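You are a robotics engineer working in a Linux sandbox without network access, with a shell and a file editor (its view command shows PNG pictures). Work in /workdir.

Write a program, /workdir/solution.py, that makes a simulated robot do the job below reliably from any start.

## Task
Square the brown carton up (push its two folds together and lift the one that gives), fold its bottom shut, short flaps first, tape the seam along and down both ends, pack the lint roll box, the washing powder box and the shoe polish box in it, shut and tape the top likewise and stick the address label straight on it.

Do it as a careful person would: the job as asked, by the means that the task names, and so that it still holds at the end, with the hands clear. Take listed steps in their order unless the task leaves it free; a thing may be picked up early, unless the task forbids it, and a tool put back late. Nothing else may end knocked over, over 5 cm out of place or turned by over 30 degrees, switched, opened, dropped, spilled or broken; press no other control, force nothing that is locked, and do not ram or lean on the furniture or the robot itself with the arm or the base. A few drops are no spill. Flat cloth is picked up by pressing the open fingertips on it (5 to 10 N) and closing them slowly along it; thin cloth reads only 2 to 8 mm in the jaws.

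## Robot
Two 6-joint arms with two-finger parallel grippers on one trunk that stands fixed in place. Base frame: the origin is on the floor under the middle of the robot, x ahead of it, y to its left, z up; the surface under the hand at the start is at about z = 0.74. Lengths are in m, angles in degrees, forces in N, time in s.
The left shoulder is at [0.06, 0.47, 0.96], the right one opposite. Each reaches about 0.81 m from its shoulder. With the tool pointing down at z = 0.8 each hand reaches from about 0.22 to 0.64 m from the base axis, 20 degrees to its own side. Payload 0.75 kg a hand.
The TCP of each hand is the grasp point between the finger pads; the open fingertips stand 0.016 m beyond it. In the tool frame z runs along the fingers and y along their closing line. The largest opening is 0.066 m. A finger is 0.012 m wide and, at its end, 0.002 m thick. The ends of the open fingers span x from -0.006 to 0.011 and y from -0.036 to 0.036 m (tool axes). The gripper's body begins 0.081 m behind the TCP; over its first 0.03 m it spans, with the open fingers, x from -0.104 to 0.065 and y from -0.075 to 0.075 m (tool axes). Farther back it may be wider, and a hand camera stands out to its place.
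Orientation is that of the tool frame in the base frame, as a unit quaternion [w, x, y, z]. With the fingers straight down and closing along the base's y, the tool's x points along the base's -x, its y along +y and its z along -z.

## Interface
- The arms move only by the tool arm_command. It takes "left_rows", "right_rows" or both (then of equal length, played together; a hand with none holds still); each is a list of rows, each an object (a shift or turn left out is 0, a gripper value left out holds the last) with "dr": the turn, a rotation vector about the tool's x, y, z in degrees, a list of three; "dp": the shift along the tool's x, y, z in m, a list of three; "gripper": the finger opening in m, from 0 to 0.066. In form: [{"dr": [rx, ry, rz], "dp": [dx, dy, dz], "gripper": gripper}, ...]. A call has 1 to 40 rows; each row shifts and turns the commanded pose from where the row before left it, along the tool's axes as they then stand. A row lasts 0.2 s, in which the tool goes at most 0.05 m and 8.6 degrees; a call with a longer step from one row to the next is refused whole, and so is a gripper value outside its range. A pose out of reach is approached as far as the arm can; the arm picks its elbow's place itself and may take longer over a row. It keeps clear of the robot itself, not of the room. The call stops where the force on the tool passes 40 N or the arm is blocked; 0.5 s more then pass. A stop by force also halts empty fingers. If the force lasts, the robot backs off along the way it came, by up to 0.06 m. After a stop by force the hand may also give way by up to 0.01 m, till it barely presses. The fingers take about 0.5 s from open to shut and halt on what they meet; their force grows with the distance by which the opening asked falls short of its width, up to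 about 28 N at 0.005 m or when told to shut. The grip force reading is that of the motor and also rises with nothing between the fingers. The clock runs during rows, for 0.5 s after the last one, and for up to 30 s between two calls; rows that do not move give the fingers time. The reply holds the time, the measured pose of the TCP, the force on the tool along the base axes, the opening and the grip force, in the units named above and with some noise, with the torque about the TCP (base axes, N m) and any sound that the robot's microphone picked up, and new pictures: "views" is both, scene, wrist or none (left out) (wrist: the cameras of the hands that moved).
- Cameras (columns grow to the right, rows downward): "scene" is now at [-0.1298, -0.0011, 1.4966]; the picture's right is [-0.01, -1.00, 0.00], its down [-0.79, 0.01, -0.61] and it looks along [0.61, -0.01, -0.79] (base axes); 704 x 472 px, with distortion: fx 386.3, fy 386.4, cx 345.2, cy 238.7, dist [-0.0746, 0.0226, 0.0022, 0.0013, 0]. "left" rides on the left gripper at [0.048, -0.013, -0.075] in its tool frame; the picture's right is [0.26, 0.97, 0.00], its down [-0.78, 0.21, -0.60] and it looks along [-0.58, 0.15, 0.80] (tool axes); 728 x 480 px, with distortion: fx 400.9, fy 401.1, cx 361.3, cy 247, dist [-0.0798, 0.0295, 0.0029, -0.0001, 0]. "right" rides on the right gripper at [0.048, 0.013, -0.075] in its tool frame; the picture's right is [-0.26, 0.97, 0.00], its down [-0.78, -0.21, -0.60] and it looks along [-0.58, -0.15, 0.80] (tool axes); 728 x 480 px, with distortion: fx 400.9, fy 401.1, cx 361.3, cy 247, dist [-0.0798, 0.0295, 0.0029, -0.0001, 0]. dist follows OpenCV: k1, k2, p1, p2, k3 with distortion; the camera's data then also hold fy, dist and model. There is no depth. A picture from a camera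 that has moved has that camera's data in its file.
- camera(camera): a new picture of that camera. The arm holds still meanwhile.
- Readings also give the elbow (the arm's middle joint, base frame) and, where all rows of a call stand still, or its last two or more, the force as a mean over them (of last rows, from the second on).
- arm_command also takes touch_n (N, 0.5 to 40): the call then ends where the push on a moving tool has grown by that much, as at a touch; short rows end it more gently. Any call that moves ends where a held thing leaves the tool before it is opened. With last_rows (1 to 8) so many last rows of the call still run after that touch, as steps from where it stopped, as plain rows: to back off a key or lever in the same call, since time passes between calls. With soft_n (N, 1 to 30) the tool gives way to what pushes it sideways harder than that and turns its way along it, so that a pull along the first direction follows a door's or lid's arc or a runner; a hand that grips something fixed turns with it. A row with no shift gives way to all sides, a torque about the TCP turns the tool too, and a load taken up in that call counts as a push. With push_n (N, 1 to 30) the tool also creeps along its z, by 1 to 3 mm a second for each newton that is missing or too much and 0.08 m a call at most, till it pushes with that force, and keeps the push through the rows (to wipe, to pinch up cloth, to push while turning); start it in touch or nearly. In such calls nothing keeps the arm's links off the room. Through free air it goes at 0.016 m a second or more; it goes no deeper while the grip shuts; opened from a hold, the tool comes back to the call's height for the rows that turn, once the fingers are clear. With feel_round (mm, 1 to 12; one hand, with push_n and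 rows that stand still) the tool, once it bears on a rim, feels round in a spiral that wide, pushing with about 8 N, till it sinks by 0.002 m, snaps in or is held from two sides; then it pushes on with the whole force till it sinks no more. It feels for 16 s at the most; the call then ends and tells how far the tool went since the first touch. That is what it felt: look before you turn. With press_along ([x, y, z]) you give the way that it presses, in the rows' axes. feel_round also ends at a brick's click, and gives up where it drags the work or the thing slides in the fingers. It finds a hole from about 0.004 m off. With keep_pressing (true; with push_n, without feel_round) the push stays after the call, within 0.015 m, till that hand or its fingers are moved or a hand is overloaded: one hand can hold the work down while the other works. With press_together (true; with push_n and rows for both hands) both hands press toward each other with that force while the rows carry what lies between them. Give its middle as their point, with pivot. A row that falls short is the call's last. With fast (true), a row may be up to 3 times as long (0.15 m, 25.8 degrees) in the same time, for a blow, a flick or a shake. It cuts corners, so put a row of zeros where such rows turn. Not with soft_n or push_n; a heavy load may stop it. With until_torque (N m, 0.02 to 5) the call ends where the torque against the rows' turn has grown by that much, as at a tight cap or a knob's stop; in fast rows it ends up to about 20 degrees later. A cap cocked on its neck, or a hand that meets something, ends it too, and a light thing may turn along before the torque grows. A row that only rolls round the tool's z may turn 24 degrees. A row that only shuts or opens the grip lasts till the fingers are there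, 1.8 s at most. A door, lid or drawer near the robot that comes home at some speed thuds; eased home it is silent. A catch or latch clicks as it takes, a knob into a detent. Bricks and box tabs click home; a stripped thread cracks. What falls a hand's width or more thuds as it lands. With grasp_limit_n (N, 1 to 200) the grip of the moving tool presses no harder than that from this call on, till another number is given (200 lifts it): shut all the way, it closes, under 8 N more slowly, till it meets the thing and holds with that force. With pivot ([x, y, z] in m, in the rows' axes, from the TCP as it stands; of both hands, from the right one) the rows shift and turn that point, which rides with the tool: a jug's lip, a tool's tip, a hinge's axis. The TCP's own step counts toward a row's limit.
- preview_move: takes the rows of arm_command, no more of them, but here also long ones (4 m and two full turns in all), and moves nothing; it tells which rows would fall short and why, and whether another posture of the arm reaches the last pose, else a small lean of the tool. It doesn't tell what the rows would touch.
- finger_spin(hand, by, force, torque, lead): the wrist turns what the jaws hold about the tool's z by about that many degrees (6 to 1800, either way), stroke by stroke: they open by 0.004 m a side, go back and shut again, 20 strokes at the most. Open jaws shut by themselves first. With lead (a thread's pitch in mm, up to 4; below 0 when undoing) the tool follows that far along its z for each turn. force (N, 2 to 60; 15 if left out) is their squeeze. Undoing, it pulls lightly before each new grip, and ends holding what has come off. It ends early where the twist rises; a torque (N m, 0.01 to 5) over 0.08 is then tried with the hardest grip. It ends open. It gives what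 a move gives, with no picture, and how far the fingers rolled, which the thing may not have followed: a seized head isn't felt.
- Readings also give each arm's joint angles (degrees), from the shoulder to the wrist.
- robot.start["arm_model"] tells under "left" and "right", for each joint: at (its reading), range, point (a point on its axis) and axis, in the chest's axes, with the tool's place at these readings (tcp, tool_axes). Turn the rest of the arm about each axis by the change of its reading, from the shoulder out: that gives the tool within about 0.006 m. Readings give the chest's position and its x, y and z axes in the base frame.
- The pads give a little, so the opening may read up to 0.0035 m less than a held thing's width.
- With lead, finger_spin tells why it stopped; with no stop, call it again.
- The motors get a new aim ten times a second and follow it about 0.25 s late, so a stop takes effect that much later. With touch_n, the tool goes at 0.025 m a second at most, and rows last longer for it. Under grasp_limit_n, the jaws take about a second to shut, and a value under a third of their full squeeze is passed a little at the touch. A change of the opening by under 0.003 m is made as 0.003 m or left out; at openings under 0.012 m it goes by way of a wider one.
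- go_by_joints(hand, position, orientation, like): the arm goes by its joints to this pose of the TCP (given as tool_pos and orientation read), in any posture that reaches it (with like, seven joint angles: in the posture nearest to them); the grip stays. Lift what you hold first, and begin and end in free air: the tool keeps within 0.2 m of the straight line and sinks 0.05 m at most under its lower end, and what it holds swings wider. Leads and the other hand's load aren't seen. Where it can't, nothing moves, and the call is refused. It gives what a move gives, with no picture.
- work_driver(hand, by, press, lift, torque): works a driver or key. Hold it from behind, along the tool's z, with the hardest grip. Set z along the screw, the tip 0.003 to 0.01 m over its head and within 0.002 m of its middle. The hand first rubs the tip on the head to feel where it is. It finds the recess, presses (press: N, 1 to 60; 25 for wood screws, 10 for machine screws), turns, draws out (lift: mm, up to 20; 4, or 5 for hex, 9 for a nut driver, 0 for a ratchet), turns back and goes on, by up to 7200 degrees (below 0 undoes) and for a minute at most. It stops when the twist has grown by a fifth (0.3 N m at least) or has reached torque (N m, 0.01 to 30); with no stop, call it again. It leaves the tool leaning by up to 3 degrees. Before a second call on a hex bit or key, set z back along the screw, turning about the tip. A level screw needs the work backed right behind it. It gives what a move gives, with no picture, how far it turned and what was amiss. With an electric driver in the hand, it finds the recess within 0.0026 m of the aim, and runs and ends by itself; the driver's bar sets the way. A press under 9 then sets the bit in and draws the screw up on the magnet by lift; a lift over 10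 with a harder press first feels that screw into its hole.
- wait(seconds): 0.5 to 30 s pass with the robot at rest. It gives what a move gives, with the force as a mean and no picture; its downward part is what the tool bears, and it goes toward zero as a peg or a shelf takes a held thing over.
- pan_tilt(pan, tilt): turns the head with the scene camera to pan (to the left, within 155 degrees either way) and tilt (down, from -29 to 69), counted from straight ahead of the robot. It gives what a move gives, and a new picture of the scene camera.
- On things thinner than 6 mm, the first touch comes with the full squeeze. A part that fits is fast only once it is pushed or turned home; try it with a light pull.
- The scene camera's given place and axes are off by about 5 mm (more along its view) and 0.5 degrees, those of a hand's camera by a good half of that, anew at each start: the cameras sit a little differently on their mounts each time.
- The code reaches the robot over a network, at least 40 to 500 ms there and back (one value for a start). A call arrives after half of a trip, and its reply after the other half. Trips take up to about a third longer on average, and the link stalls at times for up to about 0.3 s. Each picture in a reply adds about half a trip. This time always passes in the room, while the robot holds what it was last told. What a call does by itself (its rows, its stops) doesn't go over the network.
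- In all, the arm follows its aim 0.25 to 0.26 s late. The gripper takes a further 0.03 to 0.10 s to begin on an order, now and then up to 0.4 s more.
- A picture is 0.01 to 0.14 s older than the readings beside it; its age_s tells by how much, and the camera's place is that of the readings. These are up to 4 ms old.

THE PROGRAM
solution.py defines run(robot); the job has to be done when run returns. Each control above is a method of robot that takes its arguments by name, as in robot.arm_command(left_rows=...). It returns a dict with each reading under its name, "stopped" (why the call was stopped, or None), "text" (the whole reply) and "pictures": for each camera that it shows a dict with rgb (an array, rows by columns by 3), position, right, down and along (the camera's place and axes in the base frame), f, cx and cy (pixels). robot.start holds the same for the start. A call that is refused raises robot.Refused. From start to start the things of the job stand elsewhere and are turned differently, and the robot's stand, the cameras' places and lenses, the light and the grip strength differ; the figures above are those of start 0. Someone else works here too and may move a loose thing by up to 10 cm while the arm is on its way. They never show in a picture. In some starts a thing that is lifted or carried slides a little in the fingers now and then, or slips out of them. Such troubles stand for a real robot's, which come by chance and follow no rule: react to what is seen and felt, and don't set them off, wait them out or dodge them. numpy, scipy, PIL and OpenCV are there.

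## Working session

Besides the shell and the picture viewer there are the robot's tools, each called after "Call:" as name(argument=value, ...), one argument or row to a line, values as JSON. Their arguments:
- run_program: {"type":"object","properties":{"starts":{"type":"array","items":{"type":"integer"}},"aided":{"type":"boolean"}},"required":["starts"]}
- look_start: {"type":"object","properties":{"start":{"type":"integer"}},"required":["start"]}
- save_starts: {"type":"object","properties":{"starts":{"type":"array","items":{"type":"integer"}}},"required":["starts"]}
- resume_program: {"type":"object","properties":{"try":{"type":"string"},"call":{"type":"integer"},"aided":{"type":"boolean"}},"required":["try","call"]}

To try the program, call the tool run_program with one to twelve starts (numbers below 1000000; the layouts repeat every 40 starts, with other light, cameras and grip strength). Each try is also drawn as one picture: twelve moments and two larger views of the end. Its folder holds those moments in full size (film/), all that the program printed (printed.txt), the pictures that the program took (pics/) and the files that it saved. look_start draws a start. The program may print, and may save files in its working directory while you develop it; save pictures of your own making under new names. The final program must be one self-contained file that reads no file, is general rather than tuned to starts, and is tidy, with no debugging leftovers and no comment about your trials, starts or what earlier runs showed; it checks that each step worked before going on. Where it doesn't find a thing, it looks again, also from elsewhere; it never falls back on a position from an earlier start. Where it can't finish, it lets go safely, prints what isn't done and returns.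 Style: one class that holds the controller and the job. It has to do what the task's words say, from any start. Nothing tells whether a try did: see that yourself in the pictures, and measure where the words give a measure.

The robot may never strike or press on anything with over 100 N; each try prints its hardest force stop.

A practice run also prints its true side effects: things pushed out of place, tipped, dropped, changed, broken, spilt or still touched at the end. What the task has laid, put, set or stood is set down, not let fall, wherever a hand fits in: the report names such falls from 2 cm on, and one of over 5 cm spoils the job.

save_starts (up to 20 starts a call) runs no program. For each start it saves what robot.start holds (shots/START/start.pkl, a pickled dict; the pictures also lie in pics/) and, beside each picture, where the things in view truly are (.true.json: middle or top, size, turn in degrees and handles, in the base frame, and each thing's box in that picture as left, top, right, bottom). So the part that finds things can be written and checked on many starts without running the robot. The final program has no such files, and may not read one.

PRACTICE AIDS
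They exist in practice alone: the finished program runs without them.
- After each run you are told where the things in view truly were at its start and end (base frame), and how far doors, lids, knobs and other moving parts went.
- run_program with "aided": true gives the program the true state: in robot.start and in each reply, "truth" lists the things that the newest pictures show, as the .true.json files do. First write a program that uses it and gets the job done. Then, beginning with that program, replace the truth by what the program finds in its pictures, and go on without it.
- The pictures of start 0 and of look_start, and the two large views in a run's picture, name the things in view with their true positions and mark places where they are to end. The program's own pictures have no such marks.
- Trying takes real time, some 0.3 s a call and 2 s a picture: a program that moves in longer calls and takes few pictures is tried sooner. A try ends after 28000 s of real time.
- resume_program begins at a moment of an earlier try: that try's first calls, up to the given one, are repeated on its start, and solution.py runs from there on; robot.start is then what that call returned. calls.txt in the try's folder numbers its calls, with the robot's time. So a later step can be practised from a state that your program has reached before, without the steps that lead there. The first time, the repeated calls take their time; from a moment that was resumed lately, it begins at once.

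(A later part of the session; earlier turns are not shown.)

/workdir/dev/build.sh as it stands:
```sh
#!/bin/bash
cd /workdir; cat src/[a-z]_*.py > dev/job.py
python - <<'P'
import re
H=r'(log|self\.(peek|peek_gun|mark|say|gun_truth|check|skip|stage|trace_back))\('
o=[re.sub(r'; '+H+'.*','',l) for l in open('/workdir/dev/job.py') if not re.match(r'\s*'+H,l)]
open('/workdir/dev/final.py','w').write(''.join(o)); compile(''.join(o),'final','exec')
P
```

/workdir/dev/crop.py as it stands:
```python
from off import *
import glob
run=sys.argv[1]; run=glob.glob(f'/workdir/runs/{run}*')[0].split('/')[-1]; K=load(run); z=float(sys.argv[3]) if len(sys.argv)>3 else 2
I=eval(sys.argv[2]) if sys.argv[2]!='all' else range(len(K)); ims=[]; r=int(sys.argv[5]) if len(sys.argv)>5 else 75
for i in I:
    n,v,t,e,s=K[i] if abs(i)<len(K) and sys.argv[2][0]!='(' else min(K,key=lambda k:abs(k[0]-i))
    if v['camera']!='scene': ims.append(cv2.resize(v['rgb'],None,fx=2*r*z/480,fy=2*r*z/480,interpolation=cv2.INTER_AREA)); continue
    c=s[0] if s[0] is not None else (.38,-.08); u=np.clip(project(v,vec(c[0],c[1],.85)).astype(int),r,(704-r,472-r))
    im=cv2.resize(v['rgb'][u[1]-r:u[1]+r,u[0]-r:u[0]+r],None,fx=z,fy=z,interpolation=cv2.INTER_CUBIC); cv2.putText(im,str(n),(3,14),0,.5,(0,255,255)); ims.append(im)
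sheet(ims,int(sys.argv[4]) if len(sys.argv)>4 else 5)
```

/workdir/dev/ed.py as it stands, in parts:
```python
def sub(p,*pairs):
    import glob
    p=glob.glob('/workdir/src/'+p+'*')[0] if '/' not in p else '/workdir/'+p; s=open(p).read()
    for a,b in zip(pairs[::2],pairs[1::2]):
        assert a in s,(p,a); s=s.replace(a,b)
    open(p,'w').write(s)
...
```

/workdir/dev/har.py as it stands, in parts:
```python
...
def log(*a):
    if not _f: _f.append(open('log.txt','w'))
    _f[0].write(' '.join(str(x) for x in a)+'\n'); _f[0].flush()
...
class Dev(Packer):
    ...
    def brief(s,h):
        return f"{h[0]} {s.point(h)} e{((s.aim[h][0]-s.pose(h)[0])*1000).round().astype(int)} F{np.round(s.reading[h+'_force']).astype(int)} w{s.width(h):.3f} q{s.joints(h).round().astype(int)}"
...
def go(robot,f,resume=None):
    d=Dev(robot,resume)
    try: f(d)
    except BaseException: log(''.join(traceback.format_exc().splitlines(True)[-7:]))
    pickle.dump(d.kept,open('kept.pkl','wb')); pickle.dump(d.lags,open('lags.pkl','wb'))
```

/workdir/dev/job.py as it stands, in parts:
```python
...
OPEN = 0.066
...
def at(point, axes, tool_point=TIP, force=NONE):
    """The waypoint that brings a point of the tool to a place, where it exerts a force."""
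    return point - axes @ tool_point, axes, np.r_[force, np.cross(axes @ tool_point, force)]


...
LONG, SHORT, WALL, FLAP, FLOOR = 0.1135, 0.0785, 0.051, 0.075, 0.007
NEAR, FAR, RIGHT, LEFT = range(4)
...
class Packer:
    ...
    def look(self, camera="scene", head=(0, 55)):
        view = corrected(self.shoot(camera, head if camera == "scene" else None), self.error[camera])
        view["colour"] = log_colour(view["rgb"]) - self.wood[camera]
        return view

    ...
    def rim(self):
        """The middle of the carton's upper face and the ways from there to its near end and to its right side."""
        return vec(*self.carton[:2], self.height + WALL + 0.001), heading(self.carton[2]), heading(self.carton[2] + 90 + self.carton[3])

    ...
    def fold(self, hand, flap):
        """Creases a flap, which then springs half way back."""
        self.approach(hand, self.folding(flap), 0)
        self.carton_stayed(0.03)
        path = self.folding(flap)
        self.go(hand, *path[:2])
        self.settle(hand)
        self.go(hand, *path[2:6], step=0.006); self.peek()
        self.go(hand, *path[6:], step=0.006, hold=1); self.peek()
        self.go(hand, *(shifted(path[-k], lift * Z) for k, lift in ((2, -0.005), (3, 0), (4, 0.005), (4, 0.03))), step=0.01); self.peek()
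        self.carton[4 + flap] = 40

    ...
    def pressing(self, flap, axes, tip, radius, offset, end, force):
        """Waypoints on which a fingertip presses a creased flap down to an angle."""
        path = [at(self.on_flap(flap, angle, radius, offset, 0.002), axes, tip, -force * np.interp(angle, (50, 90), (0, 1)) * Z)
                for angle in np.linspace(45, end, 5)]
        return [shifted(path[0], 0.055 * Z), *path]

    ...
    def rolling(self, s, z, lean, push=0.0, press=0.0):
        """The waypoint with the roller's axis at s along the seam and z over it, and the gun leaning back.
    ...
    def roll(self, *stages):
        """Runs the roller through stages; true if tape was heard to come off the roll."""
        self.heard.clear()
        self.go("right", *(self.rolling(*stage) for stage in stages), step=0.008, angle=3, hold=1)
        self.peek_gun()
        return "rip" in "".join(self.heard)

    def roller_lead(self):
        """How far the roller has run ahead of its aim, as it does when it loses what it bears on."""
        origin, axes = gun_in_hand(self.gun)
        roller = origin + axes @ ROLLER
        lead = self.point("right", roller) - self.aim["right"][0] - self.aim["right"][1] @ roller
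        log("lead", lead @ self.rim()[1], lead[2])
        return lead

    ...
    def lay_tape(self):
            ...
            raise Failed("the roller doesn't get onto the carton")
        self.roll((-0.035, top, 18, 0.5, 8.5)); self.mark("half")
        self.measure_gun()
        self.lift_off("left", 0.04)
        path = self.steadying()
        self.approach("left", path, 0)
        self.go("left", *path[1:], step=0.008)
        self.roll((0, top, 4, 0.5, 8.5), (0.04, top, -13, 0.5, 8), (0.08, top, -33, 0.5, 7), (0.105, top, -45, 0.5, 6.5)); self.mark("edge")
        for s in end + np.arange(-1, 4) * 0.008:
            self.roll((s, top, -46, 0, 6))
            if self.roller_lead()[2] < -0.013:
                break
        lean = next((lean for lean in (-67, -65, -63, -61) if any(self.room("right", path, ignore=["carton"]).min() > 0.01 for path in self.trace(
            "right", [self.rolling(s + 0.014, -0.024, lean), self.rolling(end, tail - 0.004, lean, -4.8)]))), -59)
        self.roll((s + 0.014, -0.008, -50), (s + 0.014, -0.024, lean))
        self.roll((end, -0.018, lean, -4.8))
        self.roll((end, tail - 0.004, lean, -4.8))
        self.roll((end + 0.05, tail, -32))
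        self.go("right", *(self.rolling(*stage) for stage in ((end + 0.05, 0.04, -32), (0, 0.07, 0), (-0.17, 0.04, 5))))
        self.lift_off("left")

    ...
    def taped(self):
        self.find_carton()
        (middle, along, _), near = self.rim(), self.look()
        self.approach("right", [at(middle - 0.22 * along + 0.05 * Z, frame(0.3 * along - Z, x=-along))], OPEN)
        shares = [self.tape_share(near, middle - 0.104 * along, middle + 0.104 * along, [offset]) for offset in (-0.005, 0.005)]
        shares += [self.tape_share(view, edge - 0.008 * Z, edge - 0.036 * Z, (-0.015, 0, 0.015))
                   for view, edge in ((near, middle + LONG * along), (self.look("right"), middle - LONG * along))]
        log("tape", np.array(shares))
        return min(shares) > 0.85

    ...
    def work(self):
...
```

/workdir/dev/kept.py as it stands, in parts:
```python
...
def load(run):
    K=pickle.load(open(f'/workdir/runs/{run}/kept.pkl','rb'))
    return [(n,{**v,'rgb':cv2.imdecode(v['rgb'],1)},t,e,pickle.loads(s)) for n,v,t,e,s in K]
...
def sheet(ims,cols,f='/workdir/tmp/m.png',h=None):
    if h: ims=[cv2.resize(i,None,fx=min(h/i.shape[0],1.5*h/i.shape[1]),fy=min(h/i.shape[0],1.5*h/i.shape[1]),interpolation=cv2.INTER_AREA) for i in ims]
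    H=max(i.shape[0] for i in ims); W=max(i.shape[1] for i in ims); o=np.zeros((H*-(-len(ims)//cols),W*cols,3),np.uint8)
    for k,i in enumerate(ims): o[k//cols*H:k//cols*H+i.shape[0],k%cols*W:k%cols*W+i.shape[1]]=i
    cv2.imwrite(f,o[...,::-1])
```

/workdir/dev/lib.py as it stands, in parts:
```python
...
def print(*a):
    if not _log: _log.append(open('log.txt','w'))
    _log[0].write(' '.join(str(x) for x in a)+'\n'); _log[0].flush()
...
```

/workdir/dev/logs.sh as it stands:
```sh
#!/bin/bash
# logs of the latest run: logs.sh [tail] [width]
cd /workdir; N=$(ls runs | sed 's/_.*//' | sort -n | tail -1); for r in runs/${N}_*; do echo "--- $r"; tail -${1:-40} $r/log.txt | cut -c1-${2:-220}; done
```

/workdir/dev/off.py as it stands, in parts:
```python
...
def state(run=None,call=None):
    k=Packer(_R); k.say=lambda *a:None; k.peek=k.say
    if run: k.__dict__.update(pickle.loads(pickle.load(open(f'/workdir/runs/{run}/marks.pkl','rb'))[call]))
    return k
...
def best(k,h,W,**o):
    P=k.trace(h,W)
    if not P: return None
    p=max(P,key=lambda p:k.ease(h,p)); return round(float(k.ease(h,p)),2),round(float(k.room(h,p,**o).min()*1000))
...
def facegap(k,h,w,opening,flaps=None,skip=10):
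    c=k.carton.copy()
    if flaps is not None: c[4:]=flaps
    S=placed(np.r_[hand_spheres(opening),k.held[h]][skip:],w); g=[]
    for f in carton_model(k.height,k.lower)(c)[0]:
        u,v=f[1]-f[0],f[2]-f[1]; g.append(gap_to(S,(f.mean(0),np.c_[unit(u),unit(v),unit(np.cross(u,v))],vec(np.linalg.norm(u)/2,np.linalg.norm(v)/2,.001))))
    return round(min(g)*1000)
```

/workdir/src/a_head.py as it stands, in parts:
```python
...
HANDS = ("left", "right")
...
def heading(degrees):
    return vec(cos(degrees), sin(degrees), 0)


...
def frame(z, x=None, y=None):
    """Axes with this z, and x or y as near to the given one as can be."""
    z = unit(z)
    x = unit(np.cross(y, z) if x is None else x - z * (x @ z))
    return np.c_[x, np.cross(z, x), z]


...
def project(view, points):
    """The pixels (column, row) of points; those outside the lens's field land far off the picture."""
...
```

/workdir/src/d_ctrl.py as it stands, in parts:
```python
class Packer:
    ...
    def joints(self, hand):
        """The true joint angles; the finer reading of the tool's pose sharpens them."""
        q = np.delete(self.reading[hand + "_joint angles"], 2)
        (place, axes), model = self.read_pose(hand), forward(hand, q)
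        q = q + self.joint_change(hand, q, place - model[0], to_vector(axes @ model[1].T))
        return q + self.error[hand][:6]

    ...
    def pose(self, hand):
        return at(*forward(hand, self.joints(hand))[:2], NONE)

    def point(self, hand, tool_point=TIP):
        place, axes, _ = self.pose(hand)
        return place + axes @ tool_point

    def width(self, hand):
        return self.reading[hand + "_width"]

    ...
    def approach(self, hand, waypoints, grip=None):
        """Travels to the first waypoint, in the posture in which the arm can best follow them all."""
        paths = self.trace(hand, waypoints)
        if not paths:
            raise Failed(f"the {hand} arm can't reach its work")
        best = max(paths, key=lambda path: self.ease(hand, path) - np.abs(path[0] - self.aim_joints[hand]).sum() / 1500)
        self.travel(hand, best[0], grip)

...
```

View /workdir/tmp/m.png

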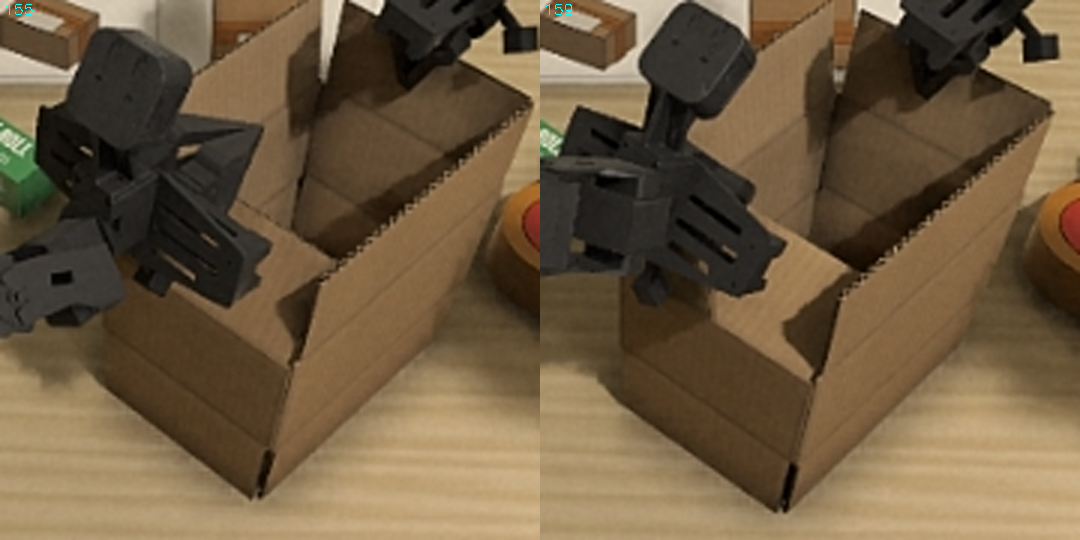

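```bash
cd /workdir/dev; cat off.py; grep -n "def hand_spheres" -A22 ../src/a_head.py; python - <<'P'
from off import *
for r,n in (('130_start0',159),('130_start7',176)):
    d=state(r,n)
    for h in HANDS: print(d.brief(h), d.reading[h+'_moment'])
    print(d.carton, d.rim()[0])
P
```

```text
from kept import *
job.log=print
class _R: start=pickle.load(open('/workdir/shots/0/start.pkl','rb'))
def state(run=None,call=None):
    k=Packer(_R); k.say=lambda *a:None; k.peek=k.say
    if run: k.__dict__.update(pickle.loads(pickle.load(open(f'/workdir/runs/{run}/marks.pkl','rb'))[call]))
    return k
def why(h,W):
    for q in inverse(h,W[0]):
        o=[]
        for w in W:
            q=nearest(h,w,q)
            if q is None: o.append('far'); break
            o.append(' '.join(f'{x:.0f}' for x in q)+('!' if margin(q)<2 else ''))
        print(' | '.join(o))
def best(k,h,W,**o):
    P=k.trace(h,W)
    if not P: return None
    p=max(P,key=lambda p:k.ease(h,p)); return round(float(k.ease(h,p)),2),round(float(k.room(h,p,**o).min()*1000))
def getview(run,i=-1):
    n,s,t,e,(c,th,w)=load(run)[i]; v=corrected(s,e[s['camera']]); v['colour']=log_colour(v['rgb'])-w[s['camera']]; return v,t,c
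def facegap(k,h,w,opening,flaps=None,skip=10):
    c=k.carton.copy()
    if flaps is not None: c[4:]=flaps
    S=placed(np.r_[hand_spheres(opening),k.held[h]][skip:],w); g=[]
    for f in carton_model(k.height,k.lower)(c)[0]:
        u,v=f[1]-f[0],f[2]-f[1]; g.append(gap_to(S,(f.mean(0),np.c_[unit(u),unit(v),unit(np.cross(u,v))],vec(np.linalg.norm(u)/2,np.linalg.norm(v)/2,.001))))
    return round(min(g)*1000)
338:def hand_spheres(opening):
339-    """The fingers (first ten rows), rail, cameras and wrist as spheres in the tool's axes."""
340-    finger = ((0.0025, 0.001, 0.010, 0.005), (0.002, 0.002, -0.004, 0.009), (0, 0.004, -0.02, 0.014),
341-              (0, 0.006, -0.04, 0.02), (0, 0.008, -0.062, 0.025))
342-    return np.array([(x, s * (opening / 2 + y), z, r) for x, y, z, r in finger for s in (-1, 1)]
343-                    + [(x, y, -0.097, 0.017) for x in (-0.012, 0.012) for y in np.linspace(-0.06, 0.06, 5)]
344-                    + [(0.046, -0.01, -0.094, 0.018), (0.046, 0.01, -0.094, 0.018), (-0.055, 0, -0.12, 0.028),
345-                       (-0.086, 0, -0.118, 0.028), (0, 0, -0.135, 0.04), (0, 0, -0.17, 0.035), (0, 0, -0.2, 0.04)])
346-
347-
348-def placed(spheres, pose):
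349-    return np.c_[pose[0] + spheres[:, :3] @ pose[1].T, spheres[:, 3]]
350-
351-
352-def rod(a, b, radius, count):
353-    return np.c_[np.linspace(a, b, count), np.full(count, radius)]Traceback (most recent call last):
  File "<stdin>", line 4, in <module>
AttributeError: 'Packer' object has no attribute 'brief'
```

```bash
cd /workdir/dev; cat >> off.py <<'P'
def brief(s,h): return f"{h[0]} {s.point(h)} e{((s.aim[h][0]-s.pose(h)[0])*1000).round().astype(int)} F{np.round(s.reading[h+'_force']).astype(int)} M{np.round(s.reading[h+'_moment'],1)} w{s.width(h):.3f} q{s.joints(h).round().astype(int)} dq{(s.aim_joints[h]-s.joints(h)).round(1)}"
P
python - <<'P'
from off import *
for r,n in (('130_start0',159),('130_start7',176)):
    d=state(r,n)
    for h in HANDS: print(brief(d,h))
    print(d.carton, d.rim()[0]); m,a,rr=d.rim(); p=d.point('left',vec(0.011, 0, 0.016))-m; print(p@a,p@rr,p[2])
    print(facegap(d,'left',d.pose('left'),0,[90,0,0,-8],2))
P
```

```text
l [ 0.3797 -0.0811  0.9437] e[-11   2 -25] F[ 4 -7 15] M[ 0.  -0.4  0.4] w0.000 q[ 65  29  88 -65  18  76] dq[ 0.7  1.2  1.8 -1.1 -0.4  1. ]
r [ 0.4628 -0.2035  0.953 ] e[  8 -13   1] F[-4  4  2] M[ 0.2  0.1 -0. ] w0.003 q[ 32  18  85   5  66 -19] dq[-1.5  0.1 -0.4 -0.9  0.7 -0.3]
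[  0.3933  -0.1471 134.0034   1.404   40.       0.       0.       0.    ] [ 0.3933 -0.1471  0.92  ]
0.06074451877259301 -0.037345410574269045 0.016038076757415975
18
l [ 0.3766 -0.0789  0.9421] e[-11   0 -23] F[ 3 -4 16] M[-0.  -0.3  0.5] w0.000 q[ 66  28  89 -68  19  80] dq[ 0.9  1.4  1.1  0.5  0.1 -0.7]
r [ 0.4619 -0.2033  0.9517] e[  9 -13   2] F[-3  4  1] M[0.1 0.1 0. ] w0.003 q[ 32  18  84   5  66 -19] dq[-1.5 -0.2 -0.1 -1.   0.   0.3]
[  0.391   -0.1462 134.8059   0.9057  40.       0.       0.       0.    ] [ 0.391  -0.1462  0.92  ]
0.06159082041108313 -0.03797407141057744 0.014348842845225307
17
```

```bash
cd /workdir/dev; python - <<'P'
from off import *
ims=[]
for r,n in (('130_start0',159),('130_start7',176),('130_start24',160)):
    K=load(r); k=min(K,key=lambda k:abs(k[0]-n)); v=k[1]; u=project(v,vec(.375,-.08,.94)).astype(int)
    im=v['rgb'][u[1]-45:u[1]+45,u[0]-45:u[0]+45]; im=(255*(im/255)**.6).astype(np.uint8)
    ims.append(cv2.resize(im,None,fx=4.5,fy=4.5,interpolation=cv2.INTER_CUBIC))
sheet(ims,3)
P
```

```text
(no output)
```

View /workdir/tmp/m.png

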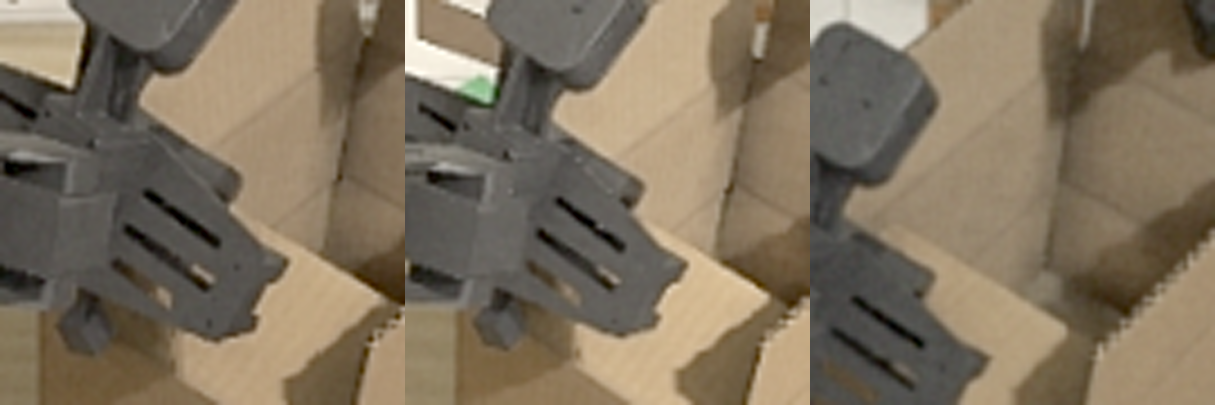

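```bash
cd /workdir/dev; sed -n 1,60p ../src/a_head.py; cat ../src/c_things.py
```

```text
"""Erects, packs, tapes and labels a carton with two soft six-joint arms and three cameras."""
import contextlib
import itertools

import cv2
import numpy as np
from scipy import optimize, sparse
import scipy.sparse.linalg
from scipy.spatial.transform import Rotation

X, Y, Z = np.eye(3)
NONE = np.zeros(3)
HANDS = ("left", "right")
SIDE = {"left": -1, "right": 1}
OTHER = {"left": "right", "right": "left"}
TABLE = 0.742
PLATFORM = np.array([[-0.4, -0.7, 0.833], [0.19, -0.7, 0.833], [0.19, 0.7, 0.833], [-0.4, 0.7, 0.833]])

# The joints: range, stiffness (N m a degree), lag by friction (degrees) and sag under the arm's weight (degrees a N m).
LIMITS = np.array([[-175, 175], [-104, 70], [2, 178], [-175, 175], [-105, 126], [-175, 175]], float)
STIFFNESS = np.array([1.25, 4.6, 4.0, 1.0, 1.6, 0.2])
FRICTION = np.array([0.15, 0.66, 0.42, 0.18, 0.24, 0.19])
SAG = np.array([0.0, 0.13, 0.115, 0.95, 0.45, 1.0])
UPPER_ARM, FOREARM, WRIST = np.array([0.06, 0.0, 0.3]), 0.3, 0.1998
OPEN = 0.066
DOWN = np.diag([-1.0, 1.0, -1.0])
TIP = np.array([0.0025, 0.0, 0.015])
FOLD_TIP = {"left": np.array([0.0025, -0.002, 0.016]), "right": np.array([0.0025, -0.016, 0.016])}
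FOLD_OPENING = {"left": 0.0, "right": 0.032}
REST = np.array([-10.0, -20.0, 105.0, 0.0, 85.0, 0.0])
SURVEY = np.array([[-7, 30, 63, 29, 110, -61], [58, 24, 70, -51, 63, -114], [79, -45, 154, -102, 31, -116],
                   [78, -18, 119, 153, -79, -157], [42, 35, 37, 11, 71, 128], [-40, -40, 145, 75, 90, 70],
                   [-29, -28, 150, -129, -88, 126], [40, -10, 105, 0, 85, 10]], float)


class Failed(Exception):
    """A step of the job could not be done."""


def vec(*values):
    return np.array(values, float)


def sin(degrees):
    return np.sin(np.radians(degrees))


def cos(degrees):
    return np.cos(np.radians(degrees))


def unit(v):
    return np.asarray(v, float) / np.linalg.norm(v)


def wrap(degrees, period=360):
    return (degrees + period / 2) % period - period / 2


def heading(degrees):


# The things: sizes in m. The gun's axes are x toward its nose, y to the side that trails, z toward its hub.
GOODS = {"lint roll box": ("green", vec(0.105, 0.047, 0.047)), "washing powder box": ("blue", vec(0.085, 0.052, 0.04)),
         "shoe polish box": ("red", vec(0.08, 0.045, 0.036))}
LONG, SHORT, WALL, FLAP, FLOOR = 0.1135, 0.0785, 0.051, 0.075, 0.007
NEAR, FAR, RIGHT, LEFT = range(4)
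SQUEEZE, LEANS, PACKING_LEANS = 6, (10, 25, -10, 33, 40, -25, 48, 55, -40), (10, 20)
FLAT = vec(0.372, 0.25)
LABEL, LABEL_HEIGHT = vec(0.114, 0.076), 0.075
ROLL, ROLLER, HANDLE = vec(0.0325, 0.01, 0.001), vec(0.141, -0.051, 0.001), vec(-0.091, -0.017, 0.002)
GRIP, ROLLER_RADIUS = vec(-0.07, -0.018, -0.001), 0.0125
GUN_SPHERES = np.r_[[(*(ROLL + 0.03 * heading(a)), 0.027) for a in range(0, 360, 45)],
                    rod(ROLLER - 0.018 * Z, ROLLER + 0.018 * Z, 0.014, 3), rod((-0.15, -0.017, 0), (0.11, -0.03, 0), 0.016, 8)]
SHAPES = {"gun": (((0.13, 0.024, 0.044), HANDLE), ((0.106, 0.06, 0.06), ROLL), ((0.06, 0.106, 0.06), ROLL),
                  ((0.085, 0.085, 0.06), ROLL), ((0.08, 0.06, 0.056), (0.115, -0.035))),
          "label": (((0.145, 0.12, 0.076), (0.0145, 0)),), "flat": (((*FLAT, 0.011), NONE),),
          **{name: ((size, NONE),) for name, (_, size) in GOODS.items()}}

# Where both arms reach the carton best: x, y and the heading of its seam, for standing it up, shutting and packing it.
STANDING, PACKING = vec(0.34, -0.08, 95), vec(0.335, 0.0, 90)
SHUTTING = np.linspace((0.39, -0.14, 136), (0.385, -0.08, 141.5), 7)


def blocks(name, place):
    return [on_table(place, size, offset) for size, offset in SHAPES[name]]


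def box_model(size):
    def model(p):
        faces = cuboid(vec(p[0], p[1], TABLE + size[2] / 2), turn(Z, p[2]), size / 2)
        return faces, rims(faces)
    return model


def flat_model(p):
    """The flat carton from above: p is its middle and the heading toward its left fold."""
    along, across, centre = heading(p[2]), heading(p[2] - 90), vec(p[0], p[1], TABLE + 0.011)
    faces = [quad(centre + along * s + across * t, along * length, across * width)
             for s, length in ((0.111, 0.075), (-0.075, 0.111)) for t, width in ((-0.088, 0.037), (0, 0.051), (0.088, 0.037))]
    return faces, rims(faces)


def tube_model(p):
    """The opened carton on its side: p is the middle of its lower wall, its heading and the angle at its left fold."""
    along, across = heading(p[2]), heading(p[2] - 90)
    long, short = along * 0.112, (Z * sin(p[3]) - along * cos(p[3])) * 0.0765
    centre = vec(p[0], p[1], TABLE + 0.003) + short
    faces = [quad(centre + s * out + across * t, side, across * width) for out, side in ((short, long), (long, short))
             for s in (-1, 1) for t, width in ((-0.088, 0.037), (0, 0.051), (0.088, 0.037))]
    return faces, rims(faces)


def hanging_label(tip, yaw):
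    """The label in the fingertips: p is its slip along and across, its turn and its droop."""
    def model(p):
        along, across = heading(yaw + p[2]), heading(yaw + p[2] + 90)
        start, faces = tip + turn(Z, yaw) @ vec(p[0], p[1], 0) - 0.017 * (along - 0.2 * Z), []
        for share in (0.15, 0.75, 1, 1.05):
            half = (along * cos(12 + share * p[3]) - Z * sin(12 + share * p[3])) * LABEL[0] / 8
            faces.append(quad(start + half, half, across * LABEL[1] / 2))
            start = start + 2 * half
        edges = rims(faces)
        middles = edges.mean(1)
        return faces, edges[(np.linalg.norm(middles[:, None] - middles, axis=2) < 1e-6).sum(1) == 1]
    return model


def label_model(p, height=LABEL_HEIGHT):
    """The label lying flat: p is its middle and the heading from its free end to its other."""
    face = quad(vec(p[0], p[1], TABLE + height), heading(p[2]) * LABEL[0] / 2, heading(p[2] + 90) * LABEL[1] / 2)
    return [face], rims([face])


def gun_shape(origin, axes):
    top, bottom = disc(ROLL + 0.0235 * Z, np.eye(3), 0.053), disc(ROLL - 0.0235 * Z, np.eye(3), 0.053)
    handle = cuboid(HANDLE, np.eye(3), (0.063, 0.0105, 0.013))
    tape = [np.array([a - 0.0235 * Z, b - 0.0235 * Z, b + 0.0235 * Z, a + 0.0235 * Z])
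            for a, b in ((vec(0.076, 0.04, 0.001), vec(0.124, -0.059, 0.001)),
                         (vec(0.124, -0.059, 0.001), ROLLER + vec(0.008, -0.012, 0)))]
    faces = [top, bottom] + handle + tape + [np.array([top[i - 1], top[i], bottom[i], bottom[i - 1]]) for i in range(16)]
    edges = np.r_[rims([top, bottom, disc(ROLL + 0.0235 * Z, np.eye(3), 0.037)] + handle),
                  [face[pair] for face in tape for pair in ([0, 1], [2, 3])]]
    return [origin + face @ axes.T for face in faces], origin + edges @ axes.T


def gun_model(p):
    return gun_shape(vec(p[0], p[1], TABLE + 0.029), turn(Z, p[2]))


def gun_in_hand(p):
    """The gun's origin and axes in the tool's: p is its swing, lean and twist in the jaws and its slip along x and z."""
    axes = (turn(Z, p[1]) @ turn(X, p[2]) @ turn(Y, p[0] - 90) @ DOWN @ turn(Z, 180)).T
    return -axes @ (GRIP + vec(p[3], 0, p[4])), axes


def carton_faces(centre, along, across, up, upper, lower):
    """The walls and flaps. Flap angles go by side: ahead along, back along, ahead across, back across."""
    faces = []
    for k, (out, edge, hinge) in enumerate(((along * LONG, across * SHORT, WALL - 0.003),
                                            (-along * LONG, across * SHORT, WALL - 0.003),
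                                            (across * SHORT, along * LONG, WALL), (-across * SHORT, along * LONG, WALL))):
        inward = unit(np.cross(up, edge))
        inward *= -np.sign(inward @ out)
        faces.append(quad(centre + out, edge, up * hinge))
        for way, angle in ((up, upper[k]), (-up, lower[k])):
            flap = (way * cos(angle) + inward * sin(angle)) * (FLAP + 0.003 * sin(angle)**2) / 2
            faces.append(quad(centre + out + way * hinge + flap, edge * (0.96 if k < 2 else 0.995), flap))
    return faces


def carton_model(height, lower):
    """The standing carton: p is its middle, heading, skew and the angles of its upper flaps."""
    def model(p):
        faces = carton_faces(vec(p[0], p[1], height), heading(p[2]), heading(p[2] + 90 + p[3]), Z, p[4:], [lower] * 4)
        return faces, rims(faces)
    return model


MODELS = {"gun": (gun_model, "gun", 0.2), "label": (label_model, "white", 0.3), "flat": (flat_model, "card", 0.12),
          **{name: (box_model(size), colour, 0.35) for name, (colour, size) in GOODS.items()}}
```

```bash
cd /workdir/dev; python - <<'P'
from off import *
for r,n in (('130_start24',321),('130_start36',329),('126_start0',795)):
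    d=state(r,n); m,a,rr=d.rim(); print(d.carton[:3],m)
    for yaw in (180,165,150,135):
      o=[]
      for tilt in (0.3,0.15,0):
        x=heading(d.carton[2]+yaw)
        w=at(m-LONG*a+0.1*x+0.01*Z, frame(-tilt*x-Z,x=x))
        o.append(best(d,'right',[w],partner=False))
      print(yaw,o)
P
```

```text
[  0.3866  -0.1154 139.064 ] [ 0.3866 -0.1154  0.92  ]
180 [(0.77, 94), (1.0, 93), (1.0, 91)]
165 [(1.0, 83), (1.0, 83), (1.0, 80)]
150 [(1.0, 67), (1.0, 66), (1.0, 65)]
135 [(1.0, 47), (1.0, 47), (1.0, 46)]
[  0.393   -0.1015 141.5262] [ 0.393  -0.1015  0.92  ]
180 [None, (0.51, 94), (0.95, 91)]
165 [(1.0, 84), (1.0, 83), (1.0, 81)]
150 [(1.0, 67), (1.0, 67), (1.0, 65)]
135 [(1.0, 48), (1.0, 47), (1.0, 46)]
[  0.4008  -0.1499 136.0563] [ 0.4008 -0.1499  0.846 ]
180 [(1.0, 62), (1.0, 62), (1.0, 62)]
165 [(1.0, 54), (1.0, 55), (1.0, 55)]
150 [(1.0, 54), (1.0, 54), (1.0, 54)]
135 [(1.0, 50), (1.0, 49), (1.0, 48)]
```

```bash
cd /workdir; cat dev/ed.py; python - <<'P'
import sys; sys.path.insert(0,'dev')
from ed import *
sub('h_','self.carton[4 + flap] = 40','self.carton[4 + flap] = 27 if flap == NEAR else 42',
 'for angle in np.linspace(45, end, 5)]','for angle in np.linspace(self.carton[4 + flap], end, 6)]')
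sub('i_','''        (middle, along, _), near = self.rim(), self.look()
        self.approach("right", [at(middle - 0.22 * along + 0.05 * Z, frame(0.3 * along - Z, x=-along))], OPEN)
''','''        (middle, along, _), near, out = self.rim(), self.look(), heading(self.carton[2] + 165)
        self.approach("right", [at(middle - LONG * along + 0.1 * out + 0.01 * Z, frame(-0.2 * out - Z, x=out))], OPEN)
''',
'''        for s in end + np.arange(-1, 4) * 0.008:
            self.roll((s, top, -46, 0, 6))
            if self.roller_lead()[2] < -0.013:
                break
''','''        sink = np.clip(self.roller_lead()[2], -0.012, 0.004)
        below, tail = sink - 0.028, tail + sink - 0.002
        for s in end + np.arange(-1, 4) * 0.008:
            self.roll((s, top + sink, -46, 0, 5))
            if self.roller_lead()[2] < -0.007:
                break
''',
'''[self.rolling(s + 0.014, -0.024, lean), self.rolling(end, tail - 0.004, lean, -4.8)]''','''[self.rolling(s + 0.014, below, lean), self.rolling(end, tail, lean, -4.8)]''',
'''        self.roll((s + 0.014, -0.008, -50), (s + 0.014, -0.024, lean))
        self.roll((end, -0.018, lean, -4.8))
        self.roll((end, tail - 0.004, lean, -4.8))
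        self.roll((end + 0.05, tail, -32))
''','''        self.roll((s + 0.014, sink - 0.008, -50), (s + 0.014, below, lean))
        self.roll((end, below, lean, -4.8))
        self.roll((end, tail, lean, -4.8))
        self.roll((end + 0.05, tail + 0.006, -32))
''')
P
cat src/k_label.py; dev/build.sh; cat > solution.py <<'P'
import sys; sys.path.insert(0,'/workdir/dev')
from har import *
def f(d):
    d.gun=None; d.way_back={}; log(d.taped()); d.done=9; d.work()
def run(robot): go(robot,f,('126_start0',795))
P
```

```text
def sub(p,*pairs):
    import glob
    p=glob.glob('/workdir/src/'+p+'*')[0] if '/' not in p else '/workdir/'+p; s=open(p).read()
    for a,b in zip(pairs[::2],pairs[1::2]):
        assert a in s,(p,a); s=s.replace(a,b)
    open(p,'w').write(s)
def method(name,text):
    """replace a def (top level or method) by text"""
    import glob,re
    for p in glob.glob('/workdir/src/*.py'):
        s=open(p).read(); m=re.search(r'^( *)def '+name+r'\(',s,re.M)
        if not m or len(m.group(1))>4: continue
        e=re.search(r'\n\n+(?= {0,%d}\S)'%len(m.group(1)),s[m.start():]); end=m.start()+e.start()+1 if e else len(s)
        open(p,'w').write(s[:m.start()]+text.strip('\n')+'\n'+s[end:] if text else s[:m.start()].rstrip('\n')+'\n'+s[end:]); return
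    raise KeyError(name)

    # The label

    def at_label(self, middle, yaw, hold, lift=0.0, back=0.0, pitch=None):
        """The waypoint that pinches the free end of a label; hold is the hand's skew, pitch and spin."""
        way = heading(yaw + hold[0])
        return at(middle - 0.04 * heading(yaw) + lift * Z - back * way, sloping(way, pitch or hold[1]) @ turn(Z, hold[2]))

    def peeling(self, hold):
        place = self.things["label"]
        return [self.at_label(vec(*place[:2], TABLE + LABEL_HEIGHT), place[2], hold, *stage)
                for stage in ((0.05, 0.03), (0.006, 0.03), (0, 0), (0.05, -0.005), (0.12, 0))]

    def label_place(self):
        """Where the label belongs: along the seam, toward its left."""
        middle, _, right = self.rim()
        return middle - 0.026 * right, self.carton[2] + 180

    def laying(self, hold, slip=NONE):
        """Waypoints that set the label's drooping end on the carton and unroll the rest from there."""
        middle, yaw = self.label_place()
        middle = middle - turn(Z, yaw) @ vec(0.04 + slip[0], slip[1], 0) + 0.04 * heading(yaw - slip[2])
        return [self.at_label(middle, yaw - slip[2], hold, *stage) for stage in (
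            (0.11, -0.013, 12), (0.07, -0.013, 12), (0.043, -0.013, 12), (0.03, -0.007, 18), (0.018, -0.002, 24), (0.008, 0, 26))]

    def take_label(self):
        """Peels the label off its feeder by the free end, and tells how the hand holds it."""
        for _ in range(3):
            self.locate("label")
            holds = [(skew, pitch, spin) for skew in (0, -20, 20, -40, 40) for pitch in (18, 28, 38) for spin in (90, -90)]
            hold = next((hold for hold in holds if self.workable("left", self.peeling(hold), 0.008, ignore=["label"], opening=0.035)
                         and self.workable("left", self.laying(hold), ignore=["carton"])), None)
            if hold is None:
                raise Failed("the label is out of reach")
            self.approach("left", self.peeling(hold), 0.035)
            if self.refine("label", "left", "scene"):
                path = self.peeling(hold)
                self.go("left", path[1])
                self.settle("left")
                self.pinch("left", path[2:3])
                self.go("left", *path[3:], step=0.006)
                self.held["left"] = rod(0.05 * Z, 0.085 * Z, 0.05, 2)
                return hold
        raise Failed("the label doesn't stay in its place")

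    def label_slip(self, hold):
        """How far the held label lies along and across from where it was pinched, and how it is turned."""
        tip, yaw = self.point("left"), azimuth(self.pose("left")[1][:, 2]) - hold[0]
        slip, quality = fit([self.look()], hanging_label(tip, yaw), (0, 0, 0, 15), (0.008, 0.012, 12, 5), "white")
        log("label slip", slip, quality); self.say("address label")
        if quality < 0.15:
            raise Failed("the label is not in the fingers")
        return slip[:3]

    def dabbing(self, middle, yaw, stations):
        """Waypoints that press the right fingertips on the label at stations along it; wiping would drag the carton."""
        spots = [at(middle + s * heading(yaw), sloping(heading(yaw + 170), 60), vec(0.011, 0, 0.016), -6 * Z) for s in stations]
        return [shifted(spots[0], 0.05 * Z)] + [waypoint for spot in spots for waypoint in (
            shifted(spot, 0.01 * Z), shifted(spot, NONE), spot, spot, shifted(spot, 0.012 * Z))]

    def label_on_carton(self):
        """The middle and heading of the label on the carton."""
        middle, yaw = self.label_place()
        view, model = self.look(), lambda p: label_model(p, middle[2] - TABLE)
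        place = best_fit([fit([view], model, (*middle[:2], yaw + twist), (0.02, 0.02, 10), "white") for twist in (0, -12, 12)], 0.3)
        log("label", place, middle, yaw); self.say("address label")
        if place is None:
            raise Failed("the label is not on the carton")
        return vec(*place[:2], middle[2]), place[2]

    def stick_label(self):
        hold = self.take_label()
        self.go("left", self.get_ready(lambda: {"left": self.laying(hold)}, None)["left"][1])
        self.settle("left"); self.mark("over")
        path = self.laying(hold, self.label_slip(hold))
        self.go("left", path[1])
        self.settle("left")
        self.go("left", *path[2:], step=0.005, hold=1)
        self.held["left"] = np.zeros((0, 4))
        path = self.dabbing(*self.label_place(), [0.025])
        self.approach("right", path, 0.035)
        self.go("right", *path[1:-1], step=0.008)
        self.set_grip("left", 0.012)
        self.shift("left", -0.06 * self.aim["left"][1][:, 2] * (1, 1, 0.3), step=0.005)
        self.go("right", path[-1], path[0])
        self.find_carton()
        for opening in (0.056, 0.018):
            path = self.dabbing(*self.label_on_carton(), np.linspace(0.052, -0.052, 10))
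            self.approach("right", path, opening)
            self.settle("right")
            self.go("right", *path[1:], path[0], step=0.01)
            self.find_carton()
        middle, yaw = self.label_on_carton()
        if abs(wrap(yaw - self.carton[2], 180)) > 5 or np.any(np.abs((middle - self.rim()[0]) @ turn(Z, yaw))[:2] + LABEL / 2 > (LONG, SHORT)):
            raise Failed("the label sits askew")
```

Call:
resume_program(
  try="126_start0",
  call=795,
  aided=true,
)

```text
start 0: the program ran to its end; ended at 1495 s after 61 calls; force stops 0; side effects: none; picture: runs/131_start0/film.png
truly, at the start (base frame, m): brown carton middle [0.405, 0.005, 0.742], turned -90.0 degrees; lint roll box middle [0.595, 0.079, 0.763], turned 138.0 degrees; brown carton inside top [0.36, 0.005, 0.818], turned -90.0 degrees; washing powder box middle [0.629, -0.098, 0.76], turned 10.0 degrees; shoe polish box middle [0.6, -0.205, 0.758], turned -177.0 degrees; address label middle [0.55, 0.22, 0.815], turned -90.0 degrees; brown carton back bottom flap middle [0.316, -0.145, 0.751], turned to 0.0 degrees (shut 90.0, open 0.0); brown carton back wall middle [0.405, -0.145, 0.751], turned to 178.0 degrees (shut 90.0, open 0.0); brown carton left bottom flap middle [0.32, 0.04, 0.748], turned to 0.0 degrees (shut 90.0, open 0.0); brown carton front bottom flap middle [0.316, 0.005, 0.742], turned to 0.0 degrees (shut 90.0, open 0.0); brown carton back top flap middle [0.494, -0.145, 0.751], turned to 0.0 degrees (shut 90.0, open 0.0); brown carton left wall middle [0.405, 0.04, 0.748], turned to 2.0 degrees (shut 90.0, open 0.0); brown carton left top flap middle [0.49, 0.04, 0.748], turned to 0.0 degrees (shut 90.0, open 0.0); brown carton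 front top flap middle [0.494, 0.005, 0.742], turned to 0.0 degrees (shut 90.0, open 0.0); label feeder middle [0.576, 0.22, 0.777], turned -90.0 degrees; red tape gun middle [0.444, -0.403, 0.769], turned 5.0 degrees
truly, at the end (base frame, m): brown carton middle [0.451, -0.093, 0.792], turned -45.0 degrees; address label middle [0.419, -0.133, 0.845], turned -135.0 degrees; red tape gun middle [0.439, -0.411, 0.769], turned 3.0 degrees; twin castor middle [0.555, 0.482, 0.784], turned -90.0 degrees; twin castor middle [0.555, 0.558, 0.784], turned -90.0 degrees; twin castor middle [0.635, 0.482, 0.784], turned -90.0 degrees; twin castor middle [0.635, 0.558, 0.784], turned -90.0 degrees; castor block middle [0.595, 0.53, 0.753], turned -90.0 degrees; brown carton back top flap middle [0.371, -0.176, 0.843], turned to 90.2 degrees (shut 90.0, open 0.0); brown carton back wall middle [0.344, -0.203, 0.792], turned to 90.6 degrees (shut 90.0, open 0.0)
truly, parts that move: brown carton back bottom flap turns from 90 (shut) to 0 (open) degrees: 0 at the start, 0 to 0 on the way, 0 at the end; brown carton back wall turns from 90 (shut) to 0 (open) degrees: 178 at the start, 90.6 to 178 on the way, 90.6 at the end; brown carton left bottom flap turns from 90 (shut) to 0 (open) degrees: 0 at the start, 0 to 0 on the way, 0 at the end; brown carton front bottom flap turns from 90 (shut) to 0 (open) degrees: 0 at the start, 0 to 0 on the way, 0 at the end; brown carton back top flap turns from 90 (shut) to 0 (open) degrees: 0 at the start, 0 to 90.2 on the way, 90.2 at the end; brown carton left wall turns from 90 (shut) to 0 (open) degrees: 2 at the start, 2 to 89.4 on the way, 89.4 at the end; brown carton left top flap turns from 90 (shut) to 0 (open) degrees: 0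 at the start, 0 to 90 on the way, 90 at the end; brown carton front top flap turns from 90 (shut) to 0 (open) degrees: 0 at the start, 0 to 90.3 on the way, 90.3 at the end
```

```bash
cd /workdir; dev/logs.sh 30 200
```

```text
--- runs/131_start0
carton [  0.401  -0.15  136.056  -0.488  90.     90.     90.     90.   ] 0.2964219366658596 0.2964219366658596
#796 T KB=90 KT=90 carton:[0.453, -0.095, 0.792] y-45 t90 fB=90 fT=90 lB=90 lT=90 lw=89 rB=90 rT=98
tape [1.  1.  0.6 1. ]
False
refine label [0.552 0.22  0.341] [ 0.004 -0.001  0.225] 0.6187489089103588
pinch 0.0002
stayed [  0.401  -0.15  136.056  -0.488  90.     90.     90.     90.   ] 0.31063334778150337
#814 T KB=90 KT=90 carton:[0.453, -0.095, 0.792] y-45 t90 fB=90 fT=90 lB=90 lT=90 lw=89 rB=90 rT=98
== mark 816 over t=1393
label slip [-0.004  0.003 -0.213 12.224] 0.7080209175745559
#817 T KB=90 KT=90 carton:[0.453, -0.095, 0.792] y-45 t90 fB=90 fT=90 lB=90 lT=90 label:[0.424, -0.134, 0.894] y-134 t28 lw=89 rB=90 rT=98
carton [  0.399  -0.147 135.773   0.229  90.     90.     90.     90.   ] 0.24924199823504362 0.24924199823504362
#832 T KB=90 KT=90 carton:[0.451, -0.093, 0.792] y-45 t90 fB=90 fT=90 lB=90 lT=90 lw=89 rB=90 rT=98
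label [  0.42   -0.131 315.8  ] [ 0.417 -0.128  0.846] 315.7730694200753
#833 T KB=90 KT=90 carton:[0.451, -0.093, 0.792] y-45 t90 fB=90 fT=90 lB=90 lT=90 label:[0.42, -0.132, 0.846] y-134 t0 lw=89 rB=90 rT=98
carton [  0.399  -0.147 135.758   0.112  90.     90.     90.     90.   ] 0.26184181550143626 0.26184181550143626
#842 T KB=90 KT=90 carton:[0.451, -0.093, 0.792] y-45 t90 fB=90 fT=90 lB=90 lT=90 lw=89 rB=90 rT=98
label [  0.419  -0.131 315.57 ] [ 0.417 -0.128  0.846] 315.75777342561435
#843 T KB=90 KT=90 carton:[0.451, -0.093, 0.792] y-45 t90 fB=90 fT=90 lB=90 lT=90 label:[0.419, -0.133, 0.845] y-135 t0 lw=89 rB=90 rT=98
carton [  0.399  -0.147 135.758   0.112  90.     90.     90.     90.   ] 0.2854212905465151 0.2854212905465151
#855 T KB=90 KT=90 carton:[0.451, -0.093, 0.792] y-45 t90 fB=90 fT=90 lB=90 lT=90 lw=89 rB=90 rT=98
label [  0.419  -0.131 315.57 ] [ 0.417 -0.128  0.846] 315.75777342561435
#856 T KB=90 KT=90 carton:[0.451, -0.093, 0.792] y-45 t90 fB=90 fT=90 lB=90 lT=90 label:[0.419, -0.133, 0.845] y-135 t0 lw=89 rB=90 rT=98
== mark 856 STAGE10 t=1494
```

```bash
cd /workdir/dev; python crop.py 131 '[1,2,-1]' 2.6 3 80
```

```text
(no output)
```

View /workdir/tmp/m.png

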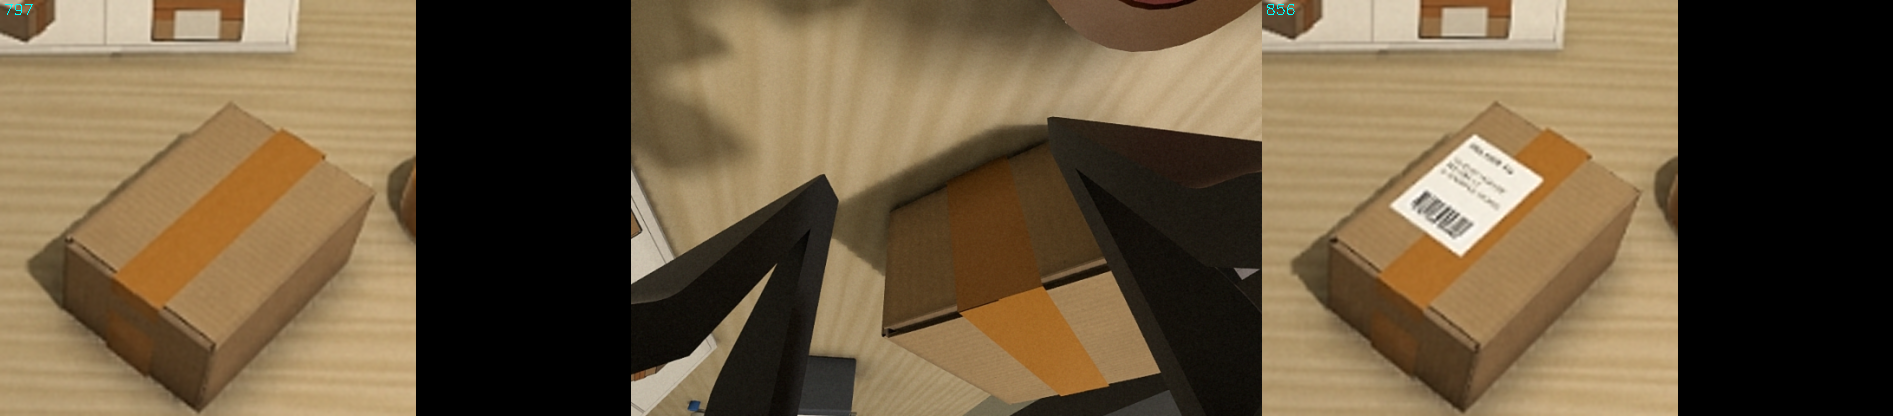

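```bash
cd /workdir; cat > dev/full.sh <<'S'
#!/bin/bash
cd /workdir; dev/build.sh; cat > solution.py <<P
import sys; sys.path.insert(0,'/workdir/dev')
from har import *
def f(d):
    ${2:-pass}
    d.work()
def run(robot): go(robot,f,${1:-None})
P
S
chmod +x dev/full.sh; dev/full.sh; cat > dev/sum.sh <<'S'
#!/bin/bash
# one-line outcome per start of the latest (or given) run
cd /workdir; N=${1:-$(ls runs | sed 's/_.*//' | sort -n | tail -1)}; for r in runs/${N}_*; do echo "--- ${r#runs/} $(grep STAGE $r/log.txt | awk '{printf "%s ",$3}')"; grep -A1 -E '^Stopped|Error' $r/log.txt | sed 's/Not done.*//' | cut -c1-200; grep -E '^tape|thud|stop by|blocked|FAILED' $r/log.txt | sed -E 's/ [lr] \[.*\]//' | cut -c1-120; done
S
chmod +x dev/sum.sh
```

```text
(no output)
```

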